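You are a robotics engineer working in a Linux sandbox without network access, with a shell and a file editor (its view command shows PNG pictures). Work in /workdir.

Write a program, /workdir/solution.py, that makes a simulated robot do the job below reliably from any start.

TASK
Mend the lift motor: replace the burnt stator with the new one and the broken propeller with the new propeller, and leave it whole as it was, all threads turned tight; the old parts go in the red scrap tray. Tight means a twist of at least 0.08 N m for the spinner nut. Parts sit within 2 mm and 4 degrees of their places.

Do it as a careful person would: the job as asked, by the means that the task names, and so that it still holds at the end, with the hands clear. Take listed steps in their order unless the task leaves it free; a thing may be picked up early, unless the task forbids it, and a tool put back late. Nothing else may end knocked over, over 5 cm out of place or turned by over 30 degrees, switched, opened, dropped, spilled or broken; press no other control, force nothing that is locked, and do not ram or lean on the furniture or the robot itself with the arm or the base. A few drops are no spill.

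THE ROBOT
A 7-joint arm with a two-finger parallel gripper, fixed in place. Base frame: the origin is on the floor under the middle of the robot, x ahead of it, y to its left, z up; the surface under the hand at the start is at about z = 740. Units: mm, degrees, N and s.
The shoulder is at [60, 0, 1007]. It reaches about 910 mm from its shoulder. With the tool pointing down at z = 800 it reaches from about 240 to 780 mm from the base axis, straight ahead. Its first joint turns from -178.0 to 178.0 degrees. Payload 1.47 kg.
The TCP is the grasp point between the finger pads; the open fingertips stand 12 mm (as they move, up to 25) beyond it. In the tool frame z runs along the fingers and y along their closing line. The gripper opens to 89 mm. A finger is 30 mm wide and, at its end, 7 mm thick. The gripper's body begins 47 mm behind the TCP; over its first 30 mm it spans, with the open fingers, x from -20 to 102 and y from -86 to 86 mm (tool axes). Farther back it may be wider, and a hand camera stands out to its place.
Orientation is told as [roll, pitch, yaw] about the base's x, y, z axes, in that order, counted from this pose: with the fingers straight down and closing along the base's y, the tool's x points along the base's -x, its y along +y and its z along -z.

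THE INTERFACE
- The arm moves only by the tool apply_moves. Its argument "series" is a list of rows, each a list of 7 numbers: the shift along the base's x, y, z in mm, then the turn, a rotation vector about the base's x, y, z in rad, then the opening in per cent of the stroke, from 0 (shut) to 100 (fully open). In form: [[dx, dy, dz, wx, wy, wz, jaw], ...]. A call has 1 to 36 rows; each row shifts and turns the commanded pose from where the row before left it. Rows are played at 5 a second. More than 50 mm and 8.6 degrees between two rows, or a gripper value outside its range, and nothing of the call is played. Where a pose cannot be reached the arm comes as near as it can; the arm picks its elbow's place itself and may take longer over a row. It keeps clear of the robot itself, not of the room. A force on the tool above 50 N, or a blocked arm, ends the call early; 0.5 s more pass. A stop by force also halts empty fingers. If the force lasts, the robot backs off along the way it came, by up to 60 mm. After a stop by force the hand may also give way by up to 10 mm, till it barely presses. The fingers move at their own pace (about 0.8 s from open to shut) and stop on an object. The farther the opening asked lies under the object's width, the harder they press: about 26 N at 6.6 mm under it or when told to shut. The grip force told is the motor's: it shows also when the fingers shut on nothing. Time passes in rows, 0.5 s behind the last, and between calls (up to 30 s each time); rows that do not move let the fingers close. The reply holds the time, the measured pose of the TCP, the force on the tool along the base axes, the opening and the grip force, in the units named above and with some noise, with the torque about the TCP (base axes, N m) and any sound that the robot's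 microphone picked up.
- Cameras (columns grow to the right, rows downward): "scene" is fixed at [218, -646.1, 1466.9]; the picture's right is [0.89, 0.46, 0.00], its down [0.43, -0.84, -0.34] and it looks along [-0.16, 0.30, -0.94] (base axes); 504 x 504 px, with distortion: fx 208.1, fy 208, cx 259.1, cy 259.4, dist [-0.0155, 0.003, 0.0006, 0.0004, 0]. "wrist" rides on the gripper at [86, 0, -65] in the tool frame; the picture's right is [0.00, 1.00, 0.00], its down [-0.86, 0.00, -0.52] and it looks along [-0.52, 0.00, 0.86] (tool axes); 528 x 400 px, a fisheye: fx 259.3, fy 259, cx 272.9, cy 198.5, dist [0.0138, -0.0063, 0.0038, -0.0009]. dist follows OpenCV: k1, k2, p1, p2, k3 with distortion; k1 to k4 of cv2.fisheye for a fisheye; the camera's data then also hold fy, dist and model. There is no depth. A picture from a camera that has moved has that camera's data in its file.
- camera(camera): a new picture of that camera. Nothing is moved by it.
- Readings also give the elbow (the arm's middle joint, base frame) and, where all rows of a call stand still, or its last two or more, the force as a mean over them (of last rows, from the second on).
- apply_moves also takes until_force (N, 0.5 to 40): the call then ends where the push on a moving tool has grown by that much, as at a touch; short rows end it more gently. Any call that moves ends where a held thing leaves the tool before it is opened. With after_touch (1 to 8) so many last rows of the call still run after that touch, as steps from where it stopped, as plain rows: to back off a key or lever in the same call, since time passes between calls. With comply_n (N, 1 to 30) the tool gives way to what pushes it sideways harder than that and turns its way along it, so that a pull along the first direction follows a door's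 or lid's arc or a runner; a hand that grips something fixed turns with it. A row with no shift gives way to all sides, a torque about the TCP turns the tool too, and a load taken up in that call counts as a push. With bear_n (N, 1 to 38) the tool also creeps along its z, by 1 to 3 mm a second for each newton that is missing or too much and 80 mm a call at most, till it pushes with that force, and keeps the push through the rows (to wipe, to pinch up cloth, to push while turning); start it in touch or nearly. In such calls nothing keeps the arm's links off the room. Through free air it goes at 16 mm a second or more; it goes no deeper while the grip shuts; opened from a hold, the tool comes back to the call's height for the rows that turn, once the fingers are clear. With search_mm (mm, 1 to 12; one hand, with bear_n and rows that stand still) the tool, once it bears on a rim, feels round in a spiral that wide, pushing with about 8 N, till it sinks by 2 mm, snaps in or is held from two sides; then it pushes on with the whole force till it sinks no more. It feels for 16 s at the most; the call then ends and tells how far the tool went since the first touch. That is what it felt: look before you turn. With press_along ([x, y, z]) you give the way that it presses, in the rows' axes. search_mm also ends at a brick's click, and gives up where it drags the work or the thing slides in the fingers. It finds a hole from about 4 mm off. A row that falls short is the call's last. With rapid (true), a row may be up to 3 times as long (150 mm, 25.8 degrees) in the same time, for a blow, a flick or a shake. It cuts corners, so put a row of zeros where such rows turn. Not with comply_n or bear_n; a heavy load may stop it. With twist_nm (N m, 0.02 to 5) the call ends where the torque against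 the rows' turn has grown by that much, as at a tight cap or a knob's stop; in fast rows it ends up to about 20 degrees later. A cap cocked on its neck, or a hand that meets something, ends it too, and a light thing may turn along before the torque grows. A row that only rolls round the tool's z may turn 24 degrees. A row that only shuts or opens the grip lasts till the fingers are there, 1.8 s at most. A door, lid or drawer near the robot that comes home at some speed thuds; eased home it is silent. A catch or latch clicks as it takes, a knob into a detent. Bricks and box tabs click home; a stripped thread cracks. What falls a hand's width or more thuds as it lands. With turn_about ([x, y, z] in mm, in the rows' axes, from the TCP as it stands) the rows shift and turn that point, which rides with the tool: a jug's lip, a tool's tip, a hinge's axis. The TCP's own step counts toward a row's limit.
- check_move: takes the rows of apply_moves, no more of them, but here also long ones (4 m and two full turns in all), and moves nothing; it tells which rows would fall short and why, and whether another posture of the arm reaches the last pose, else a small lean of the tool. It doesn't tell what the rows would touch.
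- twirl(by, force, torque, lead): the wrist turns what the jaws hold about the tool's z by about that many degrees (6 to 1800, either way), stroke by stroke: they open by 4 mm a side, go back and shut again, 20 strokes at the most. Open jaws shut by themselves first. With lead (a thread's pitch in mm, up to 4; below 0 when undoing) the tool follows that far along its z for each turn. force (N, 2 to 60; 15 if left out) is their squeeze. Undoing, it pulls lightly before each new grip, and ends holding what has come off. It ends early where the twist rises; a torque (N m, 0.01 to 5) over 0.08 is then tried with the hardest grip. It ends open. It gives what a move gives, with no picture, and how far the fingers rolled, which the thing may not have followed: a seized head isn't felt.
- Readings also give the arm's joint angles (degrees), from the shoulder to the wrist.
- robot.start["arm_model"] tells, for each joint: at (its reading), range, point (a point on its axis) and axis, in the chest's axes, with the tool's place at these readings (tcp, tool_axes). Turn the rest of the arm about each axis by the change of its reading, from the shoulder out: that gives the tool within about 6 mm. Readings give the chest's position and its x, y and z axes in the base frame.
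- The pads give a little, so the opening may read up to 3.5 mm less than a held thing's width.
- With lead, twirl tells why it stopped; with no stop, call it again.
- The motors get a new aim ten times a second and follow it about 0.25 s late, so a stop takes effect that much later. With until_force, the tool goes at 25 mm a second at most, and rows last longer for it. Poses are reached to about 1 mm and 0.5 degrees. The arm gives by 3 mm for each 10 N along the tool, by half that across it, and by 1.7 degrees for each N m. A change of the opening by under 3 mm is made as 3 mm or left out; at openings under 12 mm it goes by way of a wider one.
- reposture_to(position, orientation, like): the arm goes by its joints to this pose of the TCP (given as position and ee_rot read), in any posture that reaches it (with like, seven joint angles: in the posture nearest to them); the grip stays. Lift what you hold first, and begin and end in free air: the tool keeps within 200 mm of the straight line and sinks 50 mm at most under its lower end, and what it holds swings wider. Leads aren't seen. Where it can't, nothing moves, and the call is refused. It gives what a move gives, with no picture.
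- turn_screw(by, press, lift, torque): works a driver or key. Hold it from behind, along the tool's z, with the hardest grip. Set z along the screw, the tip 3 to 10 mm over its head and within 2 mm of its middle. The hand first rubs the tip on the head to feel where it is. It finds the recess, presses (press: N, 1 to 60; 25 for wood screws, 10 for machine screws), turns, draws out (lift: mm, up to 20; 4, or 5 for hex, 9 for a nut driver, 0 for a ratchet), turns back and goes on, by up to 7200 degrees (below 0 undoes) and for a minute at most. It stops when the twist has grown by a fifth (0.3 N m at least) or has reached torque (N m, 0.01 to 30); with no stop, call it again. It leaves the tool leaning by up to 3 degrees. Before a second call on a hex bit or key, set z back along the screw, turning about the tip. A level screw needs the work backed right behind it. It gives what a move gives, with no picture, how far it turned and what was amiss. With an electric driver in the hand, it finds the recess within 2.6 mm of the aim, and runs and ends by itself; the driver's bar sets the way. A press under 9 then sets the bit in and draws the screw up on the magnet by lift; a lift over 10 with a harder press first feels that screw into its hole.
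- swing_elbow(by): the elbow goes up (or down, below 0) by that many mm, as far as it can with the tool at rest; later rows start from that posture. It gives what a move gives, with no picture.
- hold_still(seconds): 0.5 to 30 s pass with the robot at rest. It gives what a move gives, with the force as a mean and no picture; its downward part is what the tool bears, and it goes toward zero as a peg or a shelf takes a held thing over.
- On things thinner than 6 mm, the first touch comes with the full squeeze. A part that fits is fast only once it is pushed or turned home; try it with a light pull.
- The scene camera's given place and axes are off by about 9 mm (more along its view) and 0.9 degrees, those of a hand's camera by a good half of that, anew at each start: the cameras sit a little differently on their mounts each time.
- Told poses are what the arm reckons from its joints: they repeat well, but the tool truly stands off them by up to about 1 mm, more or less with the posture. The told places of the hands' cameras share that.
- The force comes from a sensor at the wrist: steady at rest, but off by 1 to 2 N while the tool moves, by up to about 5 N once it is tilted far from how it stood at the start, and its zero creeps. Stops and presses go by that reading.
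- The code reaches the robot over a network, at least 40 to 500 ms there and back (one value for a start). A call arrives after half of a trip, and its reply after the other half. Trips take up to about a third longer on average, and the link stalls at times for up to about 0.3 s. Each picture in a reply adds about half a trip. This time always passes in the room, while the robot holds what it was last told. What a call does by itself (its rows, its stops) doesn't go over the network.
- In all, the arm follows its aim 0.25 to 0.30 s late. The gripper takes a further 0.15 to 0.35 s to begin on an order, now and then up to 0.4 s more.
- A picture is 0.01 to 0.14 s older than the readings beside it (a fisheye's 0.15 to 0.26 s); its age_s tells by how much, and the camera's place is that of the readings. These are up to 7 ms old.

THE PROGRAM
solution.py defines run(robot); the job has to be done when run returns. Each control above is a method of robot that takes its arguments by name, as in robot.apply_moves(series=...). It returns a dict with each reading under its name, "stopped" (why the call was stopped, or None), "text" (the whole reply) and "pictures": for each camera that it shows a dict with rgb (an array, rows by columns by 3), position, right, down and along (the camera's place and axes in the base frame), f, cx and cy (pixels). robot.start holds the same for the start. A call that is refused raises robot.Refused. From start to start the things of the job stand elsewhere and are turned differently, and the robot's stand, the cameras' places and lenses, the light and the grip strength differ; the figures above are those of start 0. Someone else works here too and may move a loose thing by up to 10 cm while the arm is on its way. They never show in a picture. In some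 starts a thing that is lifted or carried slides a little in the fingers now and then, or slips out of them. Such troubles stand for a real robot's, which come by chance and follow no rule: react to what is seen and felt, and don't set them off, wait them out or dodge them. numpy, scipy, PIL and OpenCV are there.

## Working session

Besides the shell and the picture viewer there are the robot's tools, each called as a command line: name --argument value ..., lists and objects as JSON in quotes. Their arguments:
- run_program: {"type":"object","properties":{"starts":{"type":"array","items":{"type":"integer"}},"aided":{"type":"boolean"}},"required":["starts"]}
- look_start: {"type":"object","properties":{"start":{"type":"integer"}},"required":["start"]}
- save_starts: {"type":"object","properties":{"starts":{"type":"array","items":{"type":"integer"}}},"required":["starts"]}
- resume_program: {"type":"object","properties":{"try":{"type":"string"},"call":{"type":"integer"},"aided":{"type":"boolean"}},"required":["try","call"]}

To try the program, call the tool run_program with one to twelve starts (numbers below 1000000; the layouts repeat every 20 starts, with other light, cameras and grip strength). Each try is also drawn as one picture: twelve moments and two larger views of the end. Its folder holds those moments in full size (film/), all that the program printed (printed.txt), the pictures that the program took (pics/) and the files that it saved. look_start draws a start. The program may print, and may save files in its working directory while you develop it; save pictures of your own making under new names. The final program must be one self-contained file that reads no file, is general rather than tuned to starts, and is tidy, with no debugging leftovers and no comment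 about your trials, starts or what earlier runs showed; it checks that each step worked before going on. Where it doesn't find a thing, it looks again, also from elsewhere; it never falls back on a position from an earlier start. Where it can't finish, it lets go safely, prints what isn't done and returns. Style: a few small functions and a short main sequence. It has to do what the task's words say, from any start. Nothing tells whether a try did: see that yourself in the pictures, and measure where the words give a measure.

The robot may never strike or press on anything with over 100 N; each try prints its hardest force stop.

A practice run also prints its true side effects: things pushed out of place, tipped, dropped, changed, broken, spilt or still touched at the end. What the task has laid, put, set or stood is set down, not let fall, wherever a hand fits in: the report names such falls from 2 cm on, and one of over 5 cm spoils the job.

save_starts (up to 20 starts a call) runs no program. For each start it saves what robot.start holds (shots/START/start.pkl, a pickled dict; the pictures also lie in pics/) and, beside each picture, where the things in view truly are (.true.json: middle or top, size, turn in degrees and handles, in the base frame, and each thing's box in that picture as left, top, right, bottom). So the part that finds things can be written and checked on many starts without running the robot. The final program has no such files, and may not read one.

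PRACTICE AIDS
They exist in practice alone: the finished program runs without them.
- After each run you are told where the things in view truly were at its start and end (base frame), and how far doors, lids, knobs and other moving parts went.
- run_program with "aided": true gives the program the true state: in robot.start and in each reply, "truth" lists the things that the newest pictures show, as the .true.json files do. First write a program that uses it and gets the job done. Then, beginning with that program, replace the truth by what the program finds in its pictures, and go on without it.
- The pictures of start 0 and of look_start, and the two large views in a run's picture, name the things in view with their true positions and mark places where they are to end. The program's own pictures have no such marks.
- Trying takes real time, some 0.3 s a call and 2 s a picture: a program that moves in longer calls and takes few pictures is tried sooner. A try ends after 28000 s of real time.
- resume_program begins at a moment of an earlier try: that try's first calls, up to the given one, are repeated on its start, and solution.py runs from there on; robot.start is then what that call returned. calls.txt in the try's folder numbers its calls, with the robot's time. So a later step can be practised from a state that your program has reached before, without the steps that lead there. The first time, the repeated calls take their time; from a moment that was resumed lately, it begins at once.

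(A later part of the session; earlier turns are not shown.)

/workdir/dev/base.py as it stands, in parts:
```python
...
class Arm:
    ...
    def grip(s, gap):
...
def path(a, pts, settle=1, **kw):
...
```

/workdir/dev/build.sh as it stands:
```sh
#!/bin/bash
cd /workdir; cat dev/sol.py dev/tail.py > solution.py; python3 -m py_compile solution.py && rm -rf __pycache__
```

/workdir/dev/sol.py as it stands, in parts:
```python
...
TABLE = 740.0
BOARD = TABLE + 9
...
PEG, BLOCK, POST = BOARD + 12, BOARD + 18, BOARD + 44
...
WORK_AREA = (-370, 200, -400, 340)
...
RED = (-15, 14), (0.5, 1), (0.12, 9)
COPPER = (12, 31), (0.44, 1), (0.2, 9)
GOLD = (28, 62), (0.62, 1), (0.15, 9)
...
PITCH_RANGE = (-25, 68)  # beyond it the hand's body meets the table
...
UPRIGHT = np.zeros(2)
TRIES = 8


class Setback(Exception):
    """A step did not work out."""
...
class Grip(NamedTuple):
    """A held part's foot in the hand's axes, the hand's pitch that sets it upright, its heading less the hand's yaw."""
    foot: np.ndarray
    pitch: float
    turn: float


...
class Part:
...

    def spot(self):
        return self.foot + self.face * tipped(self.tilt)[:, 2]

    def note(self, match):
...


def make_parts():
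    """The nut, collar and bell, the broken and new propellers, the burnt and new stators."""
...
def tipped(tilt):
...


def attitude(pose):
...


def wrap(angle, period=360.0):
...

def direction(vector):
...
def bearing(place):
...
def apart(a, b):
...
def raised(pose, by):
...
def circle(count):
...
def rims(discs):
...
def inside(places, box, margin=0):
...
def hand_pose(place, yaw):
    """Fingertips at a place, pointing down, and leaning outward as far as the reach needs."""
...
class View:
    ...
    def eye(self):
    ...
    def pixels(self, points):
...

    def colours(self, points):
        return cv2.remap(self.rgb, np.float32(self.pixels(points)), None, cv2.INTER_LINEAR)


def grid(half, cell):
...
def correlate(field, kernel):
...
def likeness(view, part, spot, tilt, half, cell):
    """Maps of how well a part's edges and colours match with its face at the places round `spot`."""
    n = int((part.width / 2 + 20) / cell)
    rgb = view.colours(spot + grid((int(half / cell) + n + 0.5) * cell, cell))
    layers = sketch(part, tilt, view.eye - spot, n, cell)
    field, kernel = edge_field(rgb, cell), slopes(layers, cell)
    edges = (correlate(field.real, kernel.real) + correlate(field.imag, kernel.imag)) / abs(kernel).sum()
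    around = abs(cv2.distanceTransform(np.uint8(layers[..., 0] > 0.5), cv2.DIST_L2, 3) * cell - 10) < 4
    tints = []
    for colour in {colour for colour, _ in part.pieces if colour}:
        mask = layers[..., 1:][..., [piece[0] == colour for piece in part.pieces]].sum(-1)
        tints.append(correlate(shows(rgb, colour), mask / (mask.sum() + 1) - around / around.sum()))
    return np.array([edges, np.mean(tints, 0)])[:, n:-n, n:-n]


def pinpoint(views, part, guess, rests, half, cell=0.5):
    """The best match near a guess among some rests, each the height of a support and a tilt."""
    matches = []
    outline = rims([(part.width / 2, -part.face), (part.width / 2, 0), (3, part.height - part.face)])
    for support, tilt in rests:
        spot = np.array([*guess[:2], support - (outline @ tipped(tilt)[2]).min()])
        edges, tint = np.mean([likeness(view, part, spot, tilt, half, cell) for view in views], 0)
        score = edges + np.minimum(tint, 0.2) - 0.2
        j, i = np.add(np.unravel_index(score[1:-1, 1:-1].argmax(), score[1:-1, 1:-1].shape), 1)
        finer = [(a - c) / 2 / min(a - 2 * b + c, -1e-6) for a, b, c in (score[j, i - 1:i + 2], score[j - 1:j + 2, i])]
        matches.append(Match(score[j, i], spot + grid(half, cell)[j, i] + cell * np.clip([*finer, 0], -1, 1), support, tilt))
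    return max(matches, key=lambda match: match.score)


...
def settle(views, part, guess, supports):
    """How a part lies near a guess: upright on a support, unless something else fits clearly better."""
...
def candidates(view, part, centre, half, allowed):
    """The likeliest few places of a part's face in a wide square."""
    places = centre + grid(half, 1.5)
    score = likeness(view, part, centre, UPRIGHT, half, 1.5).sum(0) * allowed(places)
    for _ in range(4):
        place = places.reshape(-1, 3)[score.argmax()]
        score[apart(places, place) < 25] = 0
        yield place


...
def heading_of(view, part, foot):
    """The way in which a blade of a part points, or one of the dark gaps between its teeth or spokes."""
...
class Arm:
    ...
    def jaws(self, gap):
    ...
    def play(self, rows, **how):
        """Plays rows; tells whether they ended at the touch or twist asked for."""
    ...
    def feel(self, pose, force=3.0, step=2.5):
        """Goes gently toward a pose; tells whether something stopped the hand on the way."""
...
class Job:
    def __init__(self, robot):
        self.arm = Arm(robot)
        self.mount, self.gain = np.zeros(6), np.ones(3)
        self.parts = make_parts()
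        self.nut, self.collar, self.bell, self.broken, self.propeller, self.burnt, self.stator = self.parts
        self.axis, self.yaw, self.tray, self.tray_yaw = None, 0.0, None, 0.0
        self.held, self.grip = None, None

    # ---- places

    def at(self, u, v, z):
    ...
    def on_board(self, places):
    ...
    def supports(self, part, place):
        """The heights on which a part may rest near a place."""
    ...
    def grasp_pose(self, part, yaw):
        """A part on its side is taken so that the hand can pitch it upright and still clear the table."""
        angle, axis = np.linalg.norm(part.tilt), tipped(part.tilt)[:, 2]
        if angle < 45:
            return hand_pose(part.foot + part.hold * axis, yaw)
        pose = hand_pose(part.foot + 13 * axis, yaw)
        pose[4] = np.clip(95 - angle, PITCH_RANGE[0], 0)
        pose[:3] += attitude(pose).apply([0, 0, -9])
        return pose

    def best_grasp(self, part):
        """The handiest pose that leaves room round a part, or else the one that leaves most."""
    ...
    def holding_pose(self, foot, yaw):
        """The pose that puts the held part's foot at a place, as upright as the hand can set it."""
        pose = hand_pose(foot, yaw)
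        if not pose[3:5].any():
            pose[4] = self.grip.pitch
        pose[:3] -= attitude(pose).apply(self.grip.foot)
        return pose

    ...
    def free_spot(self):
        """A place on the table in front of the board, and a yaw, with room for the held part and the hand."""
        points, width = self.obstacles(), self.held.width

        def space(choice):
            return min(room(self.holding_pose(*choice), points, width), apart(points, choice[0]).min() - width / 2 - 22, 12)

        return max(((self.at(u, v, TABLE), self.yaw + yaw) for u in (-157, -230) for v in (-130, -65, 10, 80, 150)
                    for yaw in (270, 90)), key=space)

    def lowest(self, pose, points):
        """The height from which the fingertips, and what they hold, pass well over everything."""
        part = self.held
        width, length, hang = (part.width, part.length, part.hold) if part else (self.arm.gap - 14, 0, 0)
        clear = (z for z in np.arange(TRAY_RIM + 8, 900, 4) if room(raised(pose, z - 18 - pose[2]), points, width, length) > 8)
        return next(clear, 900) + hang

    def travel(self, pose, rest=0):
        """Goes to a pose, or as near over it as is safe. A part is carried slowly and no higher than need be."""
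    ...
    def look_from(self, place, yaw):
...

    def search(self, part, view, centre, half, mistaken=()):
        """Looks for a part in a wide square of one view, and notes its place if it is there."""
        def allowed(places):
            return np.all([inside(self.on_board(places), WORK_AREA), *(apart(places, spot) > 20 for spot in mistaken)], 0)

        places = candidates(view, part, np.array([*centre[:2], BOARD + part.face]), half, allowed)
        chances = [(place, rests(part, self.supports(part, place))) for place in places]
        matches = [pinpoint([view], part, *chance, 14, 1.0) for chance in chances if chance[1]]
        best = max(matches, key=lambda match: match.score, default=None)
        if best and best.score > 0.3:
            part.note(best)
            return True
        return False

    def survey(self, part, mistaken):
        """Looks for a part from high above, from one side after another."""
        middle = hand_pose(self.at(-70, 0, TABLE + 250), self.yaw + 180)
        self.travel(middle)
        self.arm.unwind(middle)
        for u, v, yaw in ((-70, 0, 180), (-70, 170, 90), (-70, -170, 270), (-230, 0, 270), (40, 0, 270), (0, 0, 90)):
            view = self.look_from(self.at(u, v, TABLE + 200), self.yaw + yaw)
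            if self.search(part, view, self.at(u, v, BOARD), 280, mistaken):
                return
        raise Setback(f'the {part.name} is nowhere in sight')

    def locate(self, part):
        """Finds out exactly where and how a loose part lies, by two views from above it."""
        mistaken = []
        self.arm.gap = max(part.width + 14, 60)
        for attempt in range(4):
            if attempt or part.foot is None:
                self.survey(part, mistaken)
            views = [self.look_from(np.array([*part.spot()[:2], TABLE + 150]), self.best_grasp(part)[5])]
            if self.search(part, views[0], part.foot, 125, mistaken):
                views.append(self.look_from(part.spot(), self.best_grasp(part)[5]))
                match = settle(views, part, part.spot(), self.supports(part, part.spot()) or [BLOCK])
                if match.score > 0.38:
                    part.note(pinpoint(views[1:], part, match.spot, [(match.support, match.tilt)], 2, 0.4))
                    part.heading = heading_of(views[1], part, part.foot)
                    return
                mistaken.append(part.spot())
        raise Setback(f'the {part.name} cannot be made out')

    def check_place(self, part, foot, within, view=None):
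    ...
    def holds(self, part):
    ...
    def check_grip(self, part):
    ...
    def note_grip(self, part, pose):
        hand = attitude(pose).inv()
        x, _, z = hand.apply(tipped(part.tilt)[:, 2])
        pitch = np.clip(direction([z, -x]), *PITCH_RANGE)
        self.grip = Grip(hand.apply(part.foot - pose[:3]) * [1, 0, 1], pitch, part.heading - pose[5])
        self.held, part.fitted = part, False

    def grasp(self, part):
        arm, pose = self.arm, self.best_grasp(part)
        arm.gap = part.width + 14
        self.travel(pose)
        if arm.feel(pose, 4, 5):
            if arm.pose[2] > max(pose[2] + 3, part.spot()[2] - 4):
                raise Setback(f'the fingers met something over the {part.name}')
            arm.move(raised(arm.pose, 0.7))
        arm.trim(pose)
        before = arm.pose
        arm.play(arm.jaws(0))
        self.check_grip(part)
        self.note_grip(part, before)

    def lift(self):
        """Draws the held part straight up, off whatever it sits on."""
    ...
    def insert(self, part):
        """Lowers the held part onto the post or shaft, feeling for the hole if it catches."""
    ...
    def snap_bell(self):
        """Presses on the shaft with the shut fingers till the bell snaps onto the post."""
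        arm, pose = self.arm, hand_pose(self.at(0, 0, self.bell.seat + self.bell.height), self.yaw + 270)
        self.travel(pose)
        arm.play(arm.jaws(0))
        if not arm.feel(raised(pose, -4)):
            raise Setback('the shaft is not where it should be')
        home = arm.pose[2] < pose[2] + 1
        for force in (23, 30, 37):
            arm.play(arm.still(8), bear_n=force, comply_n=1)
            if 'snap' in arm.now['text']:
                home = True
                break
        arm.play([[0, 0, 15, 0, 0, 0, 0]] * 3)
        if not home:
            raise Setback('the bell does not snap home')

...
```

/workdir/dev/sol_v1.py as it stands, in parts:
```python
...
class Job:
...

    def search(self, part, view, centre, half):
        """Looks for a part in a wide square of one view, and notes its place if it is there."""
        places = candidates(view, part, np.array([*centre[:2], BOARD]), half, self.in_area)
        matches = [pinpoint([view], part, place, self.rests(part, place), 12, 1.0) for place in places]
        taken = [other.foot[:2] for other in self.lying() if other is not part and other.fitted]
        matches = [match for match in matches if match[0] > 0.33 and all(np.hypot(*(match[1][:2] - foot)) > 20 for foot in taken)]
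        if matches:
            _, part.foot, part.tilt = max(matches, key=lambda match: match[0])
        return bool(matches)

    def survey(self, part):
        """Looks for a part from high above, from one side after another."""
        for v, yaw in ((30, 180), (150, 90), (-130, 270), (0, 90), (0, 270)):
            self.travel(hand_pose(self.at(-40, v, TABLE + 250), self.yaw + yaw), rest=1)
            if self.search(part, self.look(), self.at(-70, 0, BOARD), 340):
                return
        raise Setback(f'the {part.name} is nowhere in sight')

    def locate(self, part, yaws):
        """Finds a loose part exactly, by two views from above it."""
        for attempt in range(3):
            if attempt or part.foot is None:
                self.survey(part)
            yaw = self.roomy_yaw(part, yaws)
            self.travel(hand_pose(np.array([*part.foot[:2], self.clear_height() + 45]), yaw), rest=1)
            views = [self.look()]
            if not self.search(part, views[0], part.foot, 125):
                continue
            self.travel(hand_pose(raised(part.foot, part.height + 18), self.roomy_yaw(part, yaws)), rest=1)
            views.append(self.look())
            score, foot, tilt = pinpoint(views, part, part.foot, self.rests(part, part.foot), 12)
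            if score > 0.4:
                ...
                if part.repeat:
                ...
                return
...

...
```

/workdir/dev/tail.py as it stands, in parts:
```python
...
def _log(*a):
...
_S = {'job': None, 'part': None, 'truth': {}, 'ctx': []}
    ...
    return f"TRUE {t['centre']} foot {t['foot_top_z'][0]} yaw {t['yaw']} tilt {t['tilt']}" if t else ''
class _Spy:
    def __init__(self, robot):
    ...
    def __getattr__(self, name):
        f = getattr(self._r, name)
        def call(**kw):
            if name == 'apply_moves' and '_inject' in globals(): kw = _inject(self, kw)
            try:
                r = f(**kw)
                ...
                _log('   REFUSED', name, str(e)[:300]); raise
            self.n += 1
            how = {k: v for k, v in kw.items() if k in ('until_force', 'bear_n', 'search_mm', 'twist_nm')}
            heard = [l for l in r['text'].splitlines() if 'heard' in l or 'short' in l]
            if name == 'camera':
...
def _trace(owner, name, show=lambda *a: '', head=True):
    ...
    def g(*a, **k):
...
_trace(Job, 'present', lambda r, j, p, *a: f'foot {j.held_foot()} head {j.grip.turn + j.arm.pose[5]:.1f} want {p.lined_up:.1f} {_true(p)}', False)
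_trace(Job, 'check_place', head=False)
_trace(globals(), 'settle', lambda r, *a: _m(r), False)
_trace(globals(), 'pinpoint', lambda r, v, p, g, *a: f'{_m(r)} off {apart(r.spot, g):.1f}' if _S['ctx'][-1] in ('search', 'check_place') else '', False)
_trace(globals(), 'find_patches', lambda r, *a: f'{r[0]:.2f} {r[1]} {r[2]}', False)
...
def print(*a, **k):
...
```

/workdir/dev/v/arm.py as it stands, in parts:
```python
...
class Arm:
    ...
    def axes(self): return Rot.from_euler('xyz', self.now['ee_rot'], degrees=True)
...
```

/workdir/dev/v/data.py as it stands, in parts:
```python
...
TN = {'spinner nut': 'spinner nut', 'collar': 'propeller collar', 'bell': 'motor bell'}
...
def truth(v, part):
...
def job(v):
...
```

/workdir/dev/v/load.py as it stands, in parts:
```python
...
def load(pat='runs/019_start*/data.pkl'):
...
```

```bash
cd /workdir && cp dev/sol.py dev/sol_v2.py && python3 - <<'EOF'
import re
s = open('dev/sol.py').read()
def rep(a, b):
    global s
    assert s.count(a) == 1, (s.count(a), a)
    s = s.replace(a, b)

rep('''    """A held part's foot in the hand's axes, the hand's pitch that sets it upright, its heading less the hand's yaw."""
    foot: np.ndarray
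    pitch: float
    turn: float
''', '''    """How a part sits in the hand."""
    foot: np.ndarray  # in the hand's axes
    pitch: float  # the hand's pitch for setting it down
    lean: float  # the angle by which it then still leans
    turn: float  # its heading less the hand's yaw
''')
rep('''    def spot(self):
''', '''    def sag(self, lean):
        """How far its lowest point lies under its foot when it leans by that angle."""
        discs = np.array([(self.width / 2, 0), (self.width / 2, self.face), (3, self.height)])
        return (discs @ [np.sin(np.radians(lean)), -np.cos(np.radians(lean))]).max()

    def spot(self):
''')
rep('''    outline = rims([(part.width / 2, -part.face), (part.width / 2, 0), (3, part.height - part.face)])
    for support, tilt in rests:
        spot = np.array([*guess[:2], support - (outline @ tipped(tilt)[2]).min()])
''', '''    for support, tilt in rests:
        spot = np.array([*guess[:2], support + part.sag(np.linalg.norm(tilt)) + part.face * tipped(tilt)[2, 2]])
''')
rep('''        """A part on its side is taken so that the hand can pitch it upright and still clear the table."""
        angle, axis = np.linalg.norm(part.tilt), tipped(part.tilt)[:, 2]
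        if angle < 45:
            return hand_pose(part.foot + part.hold * axis, yaw)
        pose = hand_pose(part.foot + 13 * axis, yaw)
        pose[4] = np.clip(95 - angle, PITCH_RANGE[0], 0)
        pose[:3] += attitude(pose).apply([0, 0, -9])
        return pose
''', '''        """A part on its side is taken so that the hand can pitch it upright, if its top points to the camera."""
        angle, axis = np.linalg.norm(part.tilt), tipped(part.tilt)[:, 2]
        if angle < 45:
            return hand_pose(part.foot + part.hold * axis, yaw)
        pose = hand_pose(part.foot + min(part.height / 2, 13) * axis, yaw)
        if abs(wrap(yaw - direction(part.tilt))) > 90:
            pose[4] = np.clip(95 - angle, PITCH_RANGE[0], 0)
        pose[:3] += attitude(pose).apply([0, 0, -9])
        return pose
''')
rep('''        pose = hand_pose(foot, yaw)
        if not pose[3:5].any():''', '''        pose = hand_pose(raised(foot, self.held.sag(self.grip.lean)), yaw)
        if not pose[3:5].any():''')
rep('''        return max(((self.at(u, v, TABLE), self.yaw + yaw) for u in (-157, -230) for v in (-130, -65, 10, 80, 150)
                    for yaw in (270, 90)), key=space)
''', '''        rows, columns = ((-265,), (0, 70, -70)) if self.grip.lean else ((-157, -230), (-130, -65, 10, 80, 150))
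        return max(((self.at(u, v, TABLE), self.yaw + yaw) for u in rows for v in columns for yaw in (270, 90)), key=space)
''')
rep('''        width, length, hang = (part.width, part.length, part.hold) if part else (self.arm.gap - 14, 0, 0)
''', '''        width, length = (part.width, part.length) if part else (self.arm.gap - 14, 0)
        hang = part.hold + part.sag(self.grip.lean) / 2 if part else 0
''')
rep('''        pitch = np.clip(direction([z, -x]), *PITCH_RANGE)
        self.grip = Grip(hand.apply(part.foot - pose[:3]) * [1, 0, 1], pitch, part.heading - pose[5])
''', '''        upright = direction([z, -x])
        pitch = np.clip(upright, *PITCH_RANGE) if upright > -45 else 0
        self.grip = Grip(hand.apply(part.foot - pose[:3]) * [1, 0, 1], pitch, abs(upright - pitch), part.heading - pose[5])
''')
rep('''            if arm.pose[2] > max(pose[2] + 3, part.spot()[2] - 4):''',
    '''            if arm.pose[2] > max(pose[2] + 3 + abs(pose[4]) / 5, part.spot()[2] - 4):''')
rep('''        """Finds out exactly where and how a loose part lies, by two views from above it."""
        mistaken = []
        self.arm.gap = max(part.width + 14, 60)
        for attempt in range(4):
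            if attempt or part.foot is None:
                self.survey(part, mistaken)
            views = [self.look_from(np.array([*part.spot()[:2], TABLE + 150]), self.best_grasp(part)[5])]
            if self.search(part, views[0], part.foot, 125, mistaken):
                views.append(self.look_from(part.spot(), self.best_grasp(part)[5]))
                match = settle(views, part, part.spot(), self.supports(part, part.spot()) or [BLOCK])
                if match.score > 0.38:
                    part.note(pinpoint(views[1:], part, match.spot, [(match.support, match.tilt)], 2, 0.4))
                    part.heading = heading_of(views[1], part, part.foot)
                    return
                mistaken.append(part.spot())
        raise Setback(f'the {part.name} cannot be made out')
''', '''        """Finds a loose part from above where it last was, or else anywhere, and measures how it lies."""
        mistaken, lost = [], part.foot is None
        self.arm.gap = max(part.width + 14, 60)
        for _ in range(5):
            if lost:
                self.survey(part, mistaken)
            view = self.look_from(np.array([*part.spot()[:2], TABLE + 150]), self.best_grasp(part)[5])
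            lost = not self.search(part, view, part.foot, 125, mistaken)
            if not lost and self.measure(part):
                return
            mistaken.append(part.spot())
        raise Setback(f'the {part.name} cannot be made out')

    def measure(self, part):
        """Notes a part's exact pose from two close views; tells whether both show it."""
        spot, yaw = part.spot(), self.best_grasp(part)[5]
        aside = yaw + np.copysign(70, bearing(spot) + 180 - yaw)
        views = [self.look_from(spot, way) for way in (aside, yaw)]
        match = settle(views, part, spot, self.supports(part, spot) or [BLOCK])
        last = pinpoint(views[1:], part, match.spot, [(match.support, match.tilt)], 2, 0.4)
        if min(match.score, last.score) < 0.35:
            return False
        part.note(last)
        part.heading = heading_of(views[1], part, part.foot)
        return True
''')
open('dev/sol.py', 'w').write(s)
EOF
cat > dev/v/ev.py <<'EOF'
"""wide-search evaluation"""
import sys, time; sys.path.insert(0, '/workdir/dev/v')
from data import *
from multiprocessing import Pool
np.set_printoptions(precision=0, suppress=True, linewidth=200)
def cases(pattern):
    out = []
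    for f in sorted(glob.glob(pattern)):
        last = {}
        for v in views(f):
            last.update(v['truth'])
            if v['axis'] is None or v['pic']['position'][2] < 955 or 'find_motor' in v['ctx']: continue
            out.append(dict(v, known=dict(last)))
    return out
def one(v):
    V, res = view(v), []
    for k in range(7):
        j = job(v); part = j.parts[k]
        for p in j.parts:
            t = v['known'].get(TN.get(p.name, p.name))
            if t:
                c = np.array(t['centre']); p.foot, p.tilt = c - [0, 0, p.height / 2], sol.UPRIGHT
                p.fitted = sol.apart(c, j.axis) < (18 if p is j.broken else 3) and t['tilt'] < 3
        t = v['known'].get(TN.get(part.name, part.name))
        if not t or part.fitted or part is j.broken: continue
        c = np.array(t['centre']); px = V.pixels(c)
        centre = np.array([*(V.eye + V.axes[2] / -V.axes[2][2] * (V.eye[2] - 750) * 0.65)[:2], sol.BOARD])
        half = 280 if V.eye[2] > 1000 else 125
        inw = abs(c - centre)[:2].max() < half - 5
        vis = inw and truth(v, part) and 25 < px[1] < 230 and np.hypot(px[0] - 272, px[1] - 198) < 235
        hidden = not inw and abs(c - centre)[:2].max() > half + 30
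        if not vis and not hidden: continue
        got = []
        orig = sol.pinpoint
        def spy(*a, **kw):
            m = orig(*a, **kw); got.append(m); return m
        sol.pinpoint = spy
        part.foot = None
        ok = j.search(part, V, centre, half)
        sol.pinpoint = orig
        right = [m.score for m in got if sol.apart(m.spot, c) < 20]
        wrong = [m for m in got if sol.apart(m.spot, c) >= 20]
        w = max(wrong, key=lambda m: m.score, default=None)
        good = ok and sol.apart(part.spot(), c) < 20 if vis else not ok
        res.append((part.name, bool(vis), bool(good), max(right, default=-1), w.score if w else -1, v['folder'][5:] + f"/v{v['n']:03d}", t['tilt'], w and V.pixels(w.spot), w and np.linalg.norm(w.tilt)))
    return res
if __name__ == '__main__':
    cs = cases(sys.argv[1])[::int(sys.argv[2]) if len(sys.argv) > 2 else 1]
    t0 = time.time(); cv2.setNumThreads(1)
    with Pool(2) as p: R = [r for rs in p.map(one, cs) for r in rs]
    pickle.dump(R, open('/tmp/ev.pkl', 'wb'))
    print(len(cs), 'views', round(time.time() - t0), 's')
    for name in sorted({r[0] for r in R}):
        a = [r for r in R if r[0] == name and r[1]]; b = [r for r in R if r[0] == name and not r[1]]
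        print(f'{name:16s} seen {sum(r[2] for r in a)}/{len(a)} true', np.percentile([r[3] for r in a] or [0], [0, 10, 50]) * 100, f'absent ok {sum(r[2] for r in b)}/{len(b)} false', np.percentile([r[4] for r in a + b], [50, 90, 100]) * 100)
    for r in [r for r in R if not r[2] and r[1]][:12]: print(r[0], f'{r[3]:.2f} {r[4]:.2f}', *r[5:])
EOF
OMP_NUM_THREADS=1 OPENBLAS_NUM_THREADS=1 timeout 560 python3 dev/v/ev.py 'runs/021_start*' 2
```

```text
65 views 135 s
bell             seen 17/17 true [53. 68. 74.] absent ok 18/25 false [24. 36. 42.]
burnt stator     seen 14/14 true [80. 80. 80.] absent ok 8/35 false [49. 61. 73.]
collar           seen 17/17 true [87. 87. 89.] absent ok 5/35 false [50. 57. 60.]
new propeller    seen 6/6 true [69. 72. 76.] absent ok 20/40 false [28. 64. 74.]
new stator       seen 7/19 true [-100. -100. -100.] absent ok 2/33 false [37. 57. 66.]
spinner nut      seen 20/20 true [88. 94. 94.] absent ok 14/25 false [38. 64. 73.]
new stator -1.00 0.36 021_start19/v128 0 [199. 300.] 90.0
new stator -1.00 0.35 021_start19/v136 0 [198. 303.] 90.0
new stator -1.00 0.36 021_start19/v144 0 [279. 309.] 90.00000000000001
new stator -1.00 0.36 021_start19/v187 0 [199. 300.] 90.0
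new stator -1.00 0.36 021_start19/v195 0 [199. 301.] 90.0
new stator -1.00 0.36 021_start19/v203 0 [279. 308.] 90.00000000000001
new stator -1.00 0.35 021_start19/v247 0 [199. 301.] 90.0
new stator -1.00 0.35 021_start19/v255 0 [199. 301.] 90.0
new stator -1.00 0.36 021_start19/v263 0 [199. 301.] 90.0
new stator -1.00 0.36 021_start19/v309 0 [200. 299.] 90.0
new stator -1.00 0.35 021_start19/v317 0 [200. 300.] 90.0
new stator -1.00 0.36 021_start19/v326 0 [199. 304.] 90.0
```

```bash
cd /workdir && cat > dev/v/show.py <<'EOF'
import pickle, cv2, numpy as np, sys
R = pickle.load(open('/tmp/ev.pkl', 'rb'))
rows = []
for name in sorted({r[0] for r in R}):
    rs = sorted([r for r in R if r[0] == name and r[7] is not None], key=lambda r: -r[4]); L = []; seen = []
    for r in rs:
        if any(np.hypot(*(r[7] - p)) < 6 for p in seen): continue
        seen.append(r[7])
        im = cv2.imread(f'runs/{r[5]}.png'); c = cv2.getRectSubPix(im, (70, 70), tuple(map(float, r[7])))
        c = cv2.resize(c, (140, 140), interpolation=cv2.INTER_CUBIC); cv2.circle(c, (70, 70), 2, (0, 255, 0), -1)
        cv2.putText(c, f'{name[:9]} {r[4]:.2f} {r[8]:.0f}', (2, 12), 0, 0.4, (0, 255, 255), 1); L.append(c)
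        if len(L) == 10: break
    L += [np.zeros((140, 140, 3), np.uint8)] * (10 - len(L)); rows.append(np.hstack(L))
cv2.imwrite('/tmp/a.png', np.vstack(rows))
EOF
python3 dev/v/show.py
```

```text
(no output)
```

View /tmp/a.png

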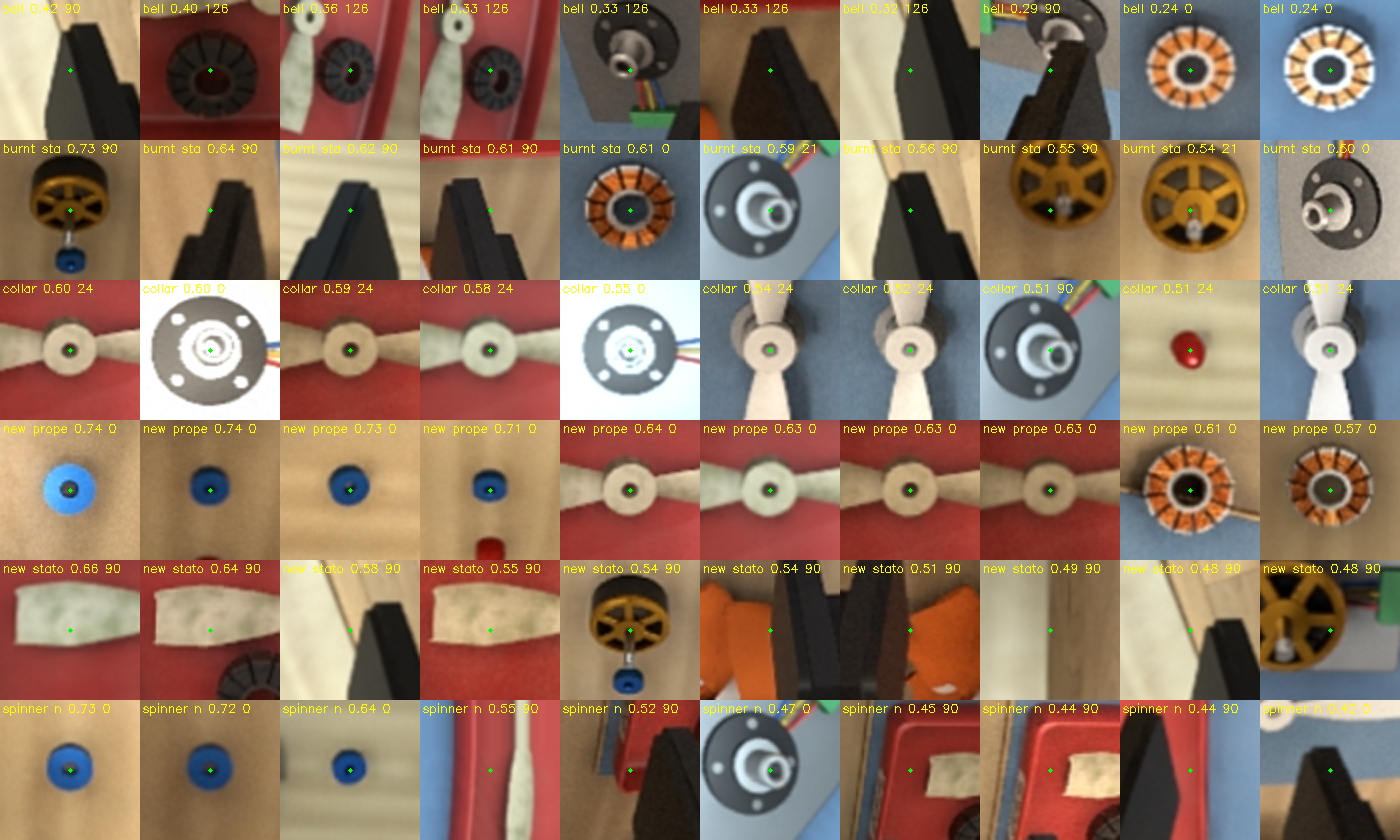

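```bash
cd /workdir && python3 - <<'EOF'
s = open('dev/sol.py').read()
def rep(a, b):
    global s
    assert s.count(a) == 1, (s.count(a), a)
    s = s.replace(a, b)
rep('''    edges = (correlate(field.real, kernel.real) + correlate(field.imag, kernel.imag)) / abs(kernel).sum()
''', '''    kernel /= abs(kernel).sum()
    edges = correlate(field.real, kernel.real) + correlate(field.imag, kernel.imag)
    one_way = np.hypot(correlate(field.real, abs(kernel)), correlate(field.imag, abs(kernel)))
''')
rep('''    return np.array([edges, np.mean(tints, 0)])[:, n:-n, n:-n]
''', '''    return np.array([edges - LAM * one_way, np.mean(tints, 0)])[:, n:-n, n:-n]
''')
rep('''        score = edges + np.minimum(tint, 0.2) - 0.2
''', '''        score = edges + 2 * np.minimum(tint - 0.2, 0)
''')
rep('''TRIES = 8
''', '''TRIES = 8
LAM = 0.6
''')
rep('''    score = likeness(view, part, centre, UPRIGHT, half, 1.5).sum(0) * allowed(places)
    for _ in range(4):
''', '''    edges, tint = likeness(view, part, centre, UPRIGHT, half, 1.5)
    score = (edges + np.minimum(tint, 0.4)) * allowed(places)
    for _ in range(5):
''')
rep('''        def allowed(places):
            return np.all([inside(self.on_board(places), WORK_AREA), *(apart(places, spot) > 20 for spot in mistaken)], 0)

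''', '''        others = [other.spot() for other in self.parts if other is not part and other.foot is not None and not other.fitted]

        def allowed(places):
            free = [apart(places, spot) > 18 for spot in [*others, *mistaken]]
            return np.all([inside(self.on_board(places), WORK_AREA), view.past_fingers(places), *free], 0)

''')
rep('''        best = max(matches, key=lambda match: match.score, default=None)
''', '''        best = max((match for match in matches if allowed(match.spot)), key=lambda match: match.score, default=None)
''')
rep('''    def colours(self, points):
''', '''    def past_fingers(self, points):
        x, y = np.moveaxis(self.pixels(points) - [self.told['cx'], self.told['cy']], -1, 0)
        return (y < 30) | (abs(x) < 40)

    def colours(self, points):
''')
open('dev/sol.py', 'w').write(s)
s = open('dev/v/ev.py').read()
rep("        right = [m.score", "        others = [o.spot() for o in j.parts if o is not part and o.foot is not None and not o.fitted]\n        got = [m for m in got if V.past_fingers(m.spot) and all(sol.apart(m.spot, o) > 18 for o in others) and sol.inside(j.on_board(m.spot), sol.WORK_AREA)]\n        right = [m.score")
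rep("25 < px[1] < 230", "25 < px[1] < 222")
open('dev/v/ev.py', 'w').write(s)
EOF
OMP_NUM_THREADS=1 OPENBLAS_NUM_THREADS=1 timeout 560 python3 dev/v/ev.py 'runs/021_start*' 2; python3 dev/v/show.py
```

```text
65 views 241 s
bell             seen 17/17 true [34. 65. 67.] absent ok 25/25 false [ 5. 13. 24.]
burnt stator     seen 14/14 true [71. 71. 72.] absent ok 33/35 false [12. 32. 51.]
collar           seen 17/17 true [81. 82. 87.] absent ok 35/35 false [-5. 29. 35.]
new propeller    seen 5/5 true [68. 69. 70.] absent ok 39/40 false [-9. 22. 40.]
new stator       seen 7/19 true [11. 14. 21.] absent ok 27/33 false [16. 31. 44.]
spinner nut      seen 20/20 true [77. 77. 78.] absent ok 25/25 false [ 0. 47. 49.]
new stator 0.23 0.18 021_start19/v128 0 [262.  69.] 21.0
new stator 0.21 0.15 021_start19/v136 0 [509. 129.] 21.0
new stator 0.15 0.16 021_start19/v144 0 [519. 137.] 21.0
new stator 0.16 0.15 021_start19/v187 0 [509. 131.] 21.0
new stator 0.15 0.16 021_start19/v195 0 [266.  64.] 21.0
new stator 0.11 0.15 021_start19/v203 0 [510. 129.] 21.0
new stator 0.12 0.16 021_start19/v247 0 [509. 131.] 21.0
new stator 0.14 0.16 021_start19/v255 0 [519. 137.] 21.0
new stator 0.17 0.15 021_start19/v263 0 [262.  70.] 21.0
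new stator 0.20 0.18 021_start19/v309 0 [263.  69.] 21.0
new stator 0.24 0.19 021_start19/v317 0 [265.  66.] 21.0
new stator 0.14 0.19 021_start19/v326 0 [264.  66.] 21.0
```

View /tmp/a.png

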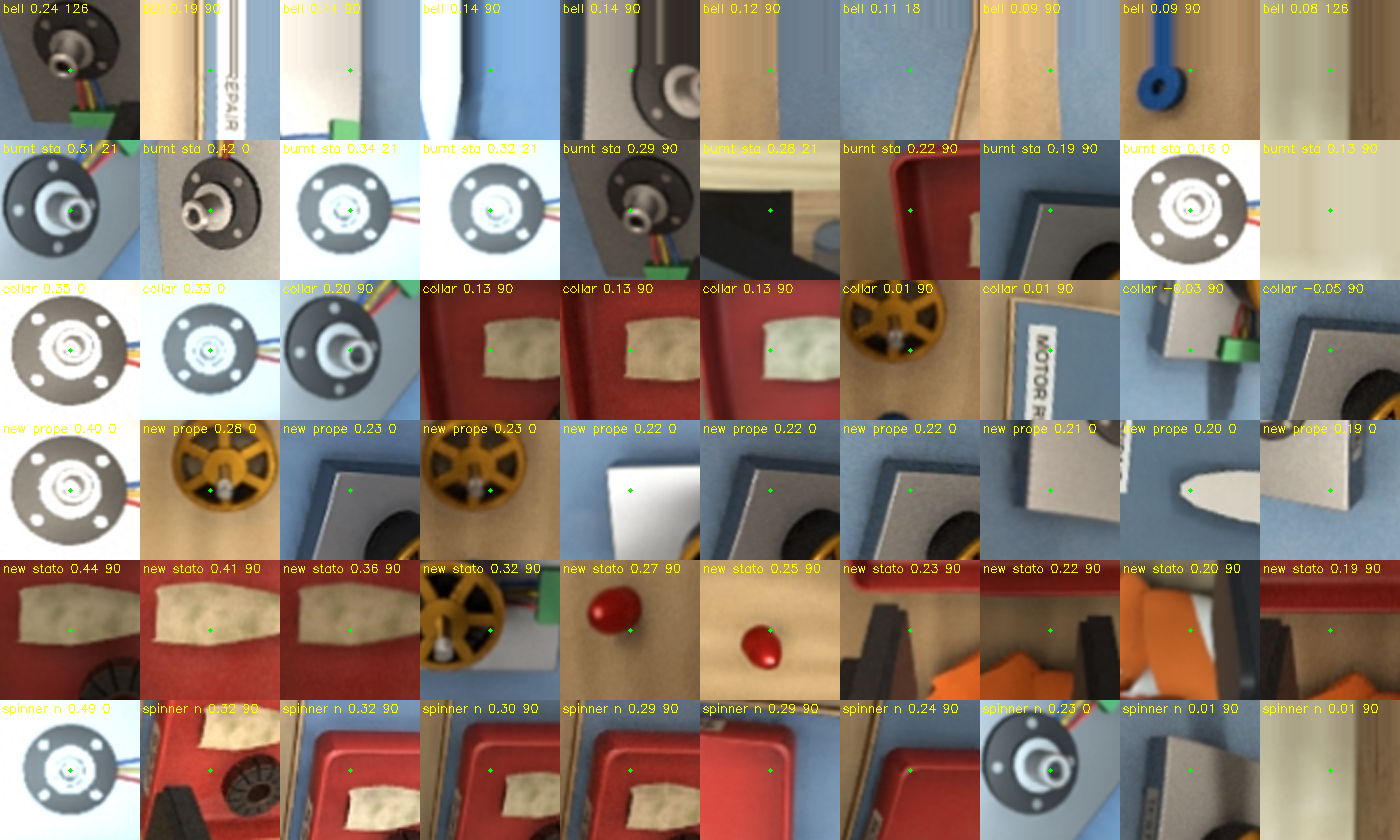

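```bash
cd /workdir && cat > /tmp/t.py <<'EOF'
import sys; sys.path.insert(0, '/workdir/dev/v')
from data import *
np.set_printoptions(precision=2, suppress=True, linewidth=200)
L = []
for f, ns in [('021_start19', (86, 88, 92, 128, 195)), ('021_start2', (92, 94, 103)), ('021_start4', (89, 91)), ('021_start15', None), ('021_start11', None), ('021_start3', None), ('021_start0', None)]:
    vs = views('runs/' + f)
    vs = [v for v in vs if v['n'] in ns] if ns else [v for v in vs if v['part'] == 'new stator' and 'locate' in v['ctx']][:2] + [v for v in vs if 'find_motor' in v['ctx']][:1]
    for v in vs:
        if v['gain'][0] == 1: v['gain'] = views('runs/' + f)[6]['gain']; v['mount'] = views('runs/' + f)[6]['mount']
        V = view(v); t = v['truth'].get('new stator')
        if not t: continue
        c = np.array(t['centre']) + [0, 0, 7]
        G = sol.grid(30, 0.4); rgb = V.colours(c + G); r = np.hypot(G[..., 0], G[..., 1])
        hsv = cv2.cvtColor(rgb / 255, cv2.COLOR_RGB2HSV)[(r > 11) & (r < 17)]
        part = sol.make_parts()[6]
        e, ti = sol.likeness(V, part, c, sol.UPRIGHT, 4, 1.0); k = (e).argmax()
        print(f, v['n'], t['tilt'], 'h', np.percentile(hsv[:, 0], [25, 50, 75]), 's', np.percentile(hsv[:, 1], [25, 50, 75]), 'v', np.percentile(hsv[:, 2], [25, 50, 75]), f'edge {e.max():.2f} tint {ti.ravel()[k]:.2f}')
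        L.append(np.clip(rgb[..., ::-1], 0, 255).astype(np.uint8))
while len(L) % 8: L.append(L[0] * 0)
cv2.imwrite('/tmp/a.png', np.vstack([np.hstack(L[i:i + 8]) for i in range(0, len(L), 8)]))
EOF
python3 /tmp/t.py
```

```text
021_start19 86 0 h [25.13 26.33 27.45] s [0.46 0.52 0.57] v [0.75 0.96 1.04] edge 0.57 tint 0.64
021_start19 88 0 h [20.92 22.22 26.81] s [0.3  0.63 0.76] v [0.46 0.53 0.63] edge 0.66 tint 0.91
021_start19 92 0 h [24.17 26.53 28.72] s [0.23 0.3  0.38] v [0.85 1.01 1.08] edge 0.39 tint 0.04
021_start19 128 0 h [24.32 26.62 28.87] s [0.24 0.31 0.39] v [0.84 1.   1.08] edge 0.42 tint 0.08
021_start19 195 0 h [22.93 25.98 28.98] s [0.21 0.27 0.35] v [0.87 1.02 1.09] edge 0.41 tint 0.03
021_start2 92 19 h [21.46 22.62 23.79] s [0.62 0.71 0.78] v [0.54 0.66 0.74] edge 0.54 tint 0.90
021_start2 94 19 h [20.84 22.33 28.22] s [0.42 0.71 0.8 ] v [0.35 0.44 0.54] edge 0.31 tint 0.57
021_start2 103 0 h [22.48 23.57 25.21] s [0.63 0.72 0.79] v [0.53 0.67 0.82] edge 0.57 tint 0.82
021_start4 89 0 h [24.75 25.52 26.34] s [0.54 0.62 0.68] v [0.61 0.75 0.82] edge 0.62 tint 0.71
021_start4 91 0 h [23.4  25.31 26.94] s [0.57 0.66 0.74] v [0.46 0.6  0.65] edge 0.62 tint 0.79
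021_start15 84 20 h [21.6  22.66 24.75] s [0.57 0.71 0.79] v [0.43 0.53 0.66] edge 0.34 tint 0.76
021_start15 86 20 h [21.27 22.4  31.05] s [0.4  0.69 0.78] v [0.38 0.45 0.57] edge 0.33 tint 0.54
021_start15 3 20 h [21.35 22.76 25.72] s [0.47 0.63 0.73] v [0.42 0.51 0.61] edge 0.38 tint 0.56
021_start11 88 21 h [21.61 22.57 24.79] s [0.44 0.68 0.8 ] v [0.45 0.52 0.63] edge 0.28 tint 0.54
021_start11 90 21 h [21.82 23.3  29.64] s [0.35 0.63 0.79] v [0.37 0.42 0.5 ] edge 0.36 tint 0.41
021_start11 3 21 h [22.6  24.77 29.58] s [0.37 0.5  0.66] v [0.49 0.61 0.69] edge 0.29 tint 0.49
021_start3 118 23 h [21.91 22.75 24.87] s [0.45 0.7  0.81] v [0.33 0.39 0.49] edge 0.33 tint 0.55
021_start3 120 23 h [21.63 23.31 32.36] s [0.3  0.57 0.79] v [0.27 0.31 0.36] edge 0.32 tint 0.47
021_start3 3 24 h [22.14 23.81 28.61] s [0.41 0.54 0.69] v [0.4  0.47 0.53] edge 0.34 tint 0.51
021_start0 90 0 h [21.54 22.4  23.32] s [0.69 0.77 0.84] v [0.36 0.43 0.56] edge 0.69 tint 0.91
021_start0 92 0 h [20.61 21.88 22.67] s [0.75 0.82 0.88] v [0.28 0.35 0.45] edge 0.67 tint 0.87
021_start0 3 0 h [22.83 24.27 25.55] s [0.48 0.6  0.7 ] v [0.62 0.77 0.85] edge 0.65 tint 0.75
```

View /tmp/a.png

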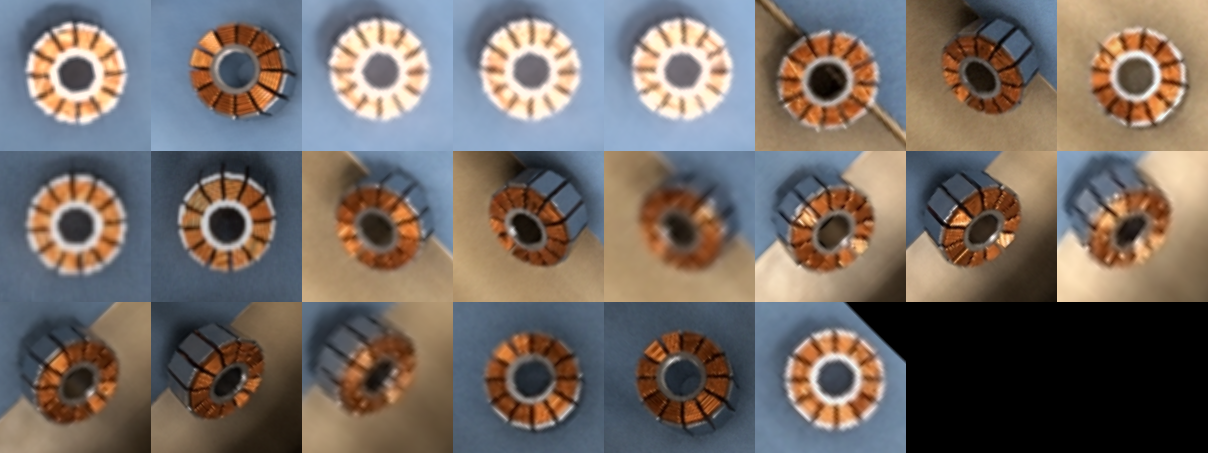

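```bash
cd /workdir && cat > /tmp/t.py <<'EOF'
import sys; sys.path.insert(0, '/workdir/dev/v')
from data import *
np.set_printoptions(precision=2, suppress=True, linewidth=200)
for f in sorted(glob.glob('runs/02[01]_start*')):
    if not os.path.exists(f + '/views.pkl'): continue
    vs = views(f); H = []
    for v in vs[6:]:
        if v.get('axis') is None: continue
        V = view(v); j = job(v)
        P = np.array([[j.at(u, w, 740) for u in range(-330, -200, 8)] for w in range(-200, 200, 8)])
        px = V.pixels(P); ok = (px[..., 1] > 10) & (px[..., 1] < 220) & (np.hypot(px[..., 0] - 272, px[..., 1] - 198) < 230)
        if ok.sum() > 30: H.append(np.percentile(cv2.cvtColor(V.colours(P) / 255, cv2.COLOR_RGB2HSV)[ok], [10, 50, 90], axis=0))
    H = np.array(H)
    print(f, vs[6]['gain'], 'hue10', H[:, 0, 0].min().round(), 'hue50', H[:, 1, 0].min().round(), H[:, 1, 0].max().round(), 'sat50', H[:, 1, 1].min().round(2), H[:, 1, 1].max().round(2))
EOF
python3 /tmp/t.py
```

```text
runs/021_start0 [0.96 0.99 1.05] hue10 31.0 hue50 33.0 34.0 sat50 0.41 0.43
runs/021_start11 [1.02 1.   0.98] hue10 32.0 hue50 33.0 34.0 sat50 0.38 0.4
runs/021_start14 [1.01 0.99 1.  ] hue10 31.0 hue50 32.0 33.0 sat50 0.32 0.4
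runs/021_start15 [0.97 0.99 1.05] hue10 32.0 hue50 34.0 35.0 sat50 0.34 0.39
runs/021_start19 [1.1  0.97 0.92] hue10 30.0 hue50 32.0 34.0 sat50 0.31 0.38
runs/021_start2 [0.95 0.99 1.06] hue10 31.0 hue50 33.0 35.0 sat50 0.3 0.4
runs/021_start3 [0.99 0.99 1.02] hue10 31.0 hue50 32.0 34.0 sat50 0.41 0.44
runs/021_start4 [0.94 0.99 1.07] hue10 31.0 hue50 33.0 34.0 sat50 0.4 0.42
```

```bash
cd /workdir && python3 - <<'EOF'
s = open('dev/sol.py').read()
def rep(a, b, n=1):
    global s
    assert s.count(a) == n, (s.count(a), a)
    s = s.replace(a, b)
rep("COPPER = (12, 31), (0.44, 1), (0.2, 9)", "COPPER = (12, 28.5), (0.2, 1), (0.2, 9)")
rep("LAM = 0.6\n", "")
rep("LAM * one_way", "0.6 * one_way")
rep('''        self.held, self.grip = None, None
''', '''        self.held, self.grip = None, None
        self.misses = []  # places where the part now wanted has proved not to be
''')
rep("def search(self, part, view, centre, half, mistaken=()):", "def search(self, part, view, centre, half):")
rep("[*others, *mistaken]", "others + self.misses")
rep("def survey(self, part, mistaken):", "def survey(self, part):")
rep("self.at(u, v, BOARD), 280, mistaken):\n                return\n        raise Setback(f'the {part.name} is nowhere in sight')", "self.at(u, v, BOARD), 280):\n                return True\n        return False")
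rep('''        mistaken, lost = [], part.foot is None
''', '''        lost = part.foot is None
''')
rep('''            if lost:
                self.survey(part, mistaken)
''', '''            if lost and not self.survey(part):
                break
''')
rep("part.foot, 125, mistaken)", "part.foot, 125)")
rep('''            mistaken.append(part.spot())
        raise Setback(f'the {part.name} cannot be made out')
''', '''            self.misses.append(part.spot())
        self.misses.clear()
        raise Setback(f'the {part.name} cannot be found')
''')
rep('''        arm.play(arm.jaws(0))
        self.check_grip(part)
        self.note_grip(part, before)
''', '''        arm.play(arm.jaws(0))
        self.misses = [] if self.holds(part) else self.misses + [part.spot()]
        self.check_grip(part)
        self.note_grip(part, before)
''')
rep('''        """Presses on the shaft with the shut fingers till the bell snaps onto the post."""
        arm, pose = self.arm, hand_pose(self.at(0, 0, self.bell.seat + self.bell.height), self.yaw + 270)
        self.travel(pose)
        arm.play(arm.jaws(0))
        if not arm.feel(raised(pose, -4)):
            raise Setback('the shaft is not where it should be')
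''', '''        """Presses on the bell's top, a fingertip on either side of the shaft, till it snaps onto the post."""
        arm, pose = self.arm, hand_pose(self.bell.spot(), self.yaw + 270)
        self.travel(pose)
        arm.play(arm.jaws(26))
        if not arm.feel(raised(pose, -4), 3, 4):
            raise Setback('the bell is not where it should be')
''')
rep("arm.play([[0, 0, 15, 0, 0, 0, 0]] * 3)", "arm.play([[0, 0, 15, 0, 0, 0, arm.gap]] * 4)")
open('dev/sol.py', 'w').write(s)

s = open('dev/tail.py').read()
rep("            if name == 'apply_moves' and '_inject' in globals(): kw = _inject(self, kw)\n", "            drop = name == 'apply_moves' and _inject(self, kw)\n")
rep("            self.n += 1\n", "            self.n += 1\n            if drop: r = dict(r, stopped='stopped by injection: the held thing left the tool')\n")
rep("class _Spy:", '''_P = 0.0
def _inject(spy, kw):
    j = _S['job']
    if not _P or not j or not j.held or 'travel' not in _S['ctx'] or 'recover' in _S['ctx'] or len(kw['series']) < 6: return False
    if 'rng' not in _S: _S['rng'], _S['done'] = np.random.default_rng(int(spy.start['pictures']['wrist']['rgb'].sum()) + _SEED), set()
    key = (_S['ctx'][0], j.held.name)
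    if key in _S['done']: return False
    _S['done'].add(key)
    if _S['rng'].random() > _P * (1 if not _ONLY else j.held.name in _ONLY): return False
    rows = kw['series']; k = int(_S['rng'].integers(0, len(rows) - 2)); wide = (j.held.width + 9) / 0.889
    kw['series'] = rows[:k] + [r[:6] + [wide] for r in rows[k:k + 4]] + [[0, 0, 0, 0, 0, 0, wide]] + [[0, 0, 0, 0, 0, 0, 0]]
    kw['series'] = kw['series'][:36]
    _log('INJECT', j.held.name, k, 'of', len(rows))
    return True
_SEED, _ONLY = 0, ()
class _Spy:''')
rep("_trace(Job, 'check_place', head=False)", "_trace(Job, 'check_place', head=False)\n_trace(Job, 'travel', head=False)\n_trace(Job, 'measure', lambda r, j, p: '' if r else 'FAILED', False)")
rep("if _S['ctx'][-1] in ('search', 'check_place') else ''", "if _S['ctx'][-1] in ('measure', 'check_place') or _S['ctx'][-1] == 'search' and r.score > 0.3 else ''")
open('dev/tail.py', 'w').write(s)
EOF
cat > dev/build.sh <<'EOF'
#!/bin/bash
# usage: build.sh [extra python line, e.g. "_P=0.5"]
cd /workdir; cat dev/sol.py dev/tail.py > solution.py; echo "$1" >> solution.py; python3 -m py_compile solution.py && rm -rf __pycache__
EOF
dev/build.sh "_P=0.5"
```

```text
(no output)
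```

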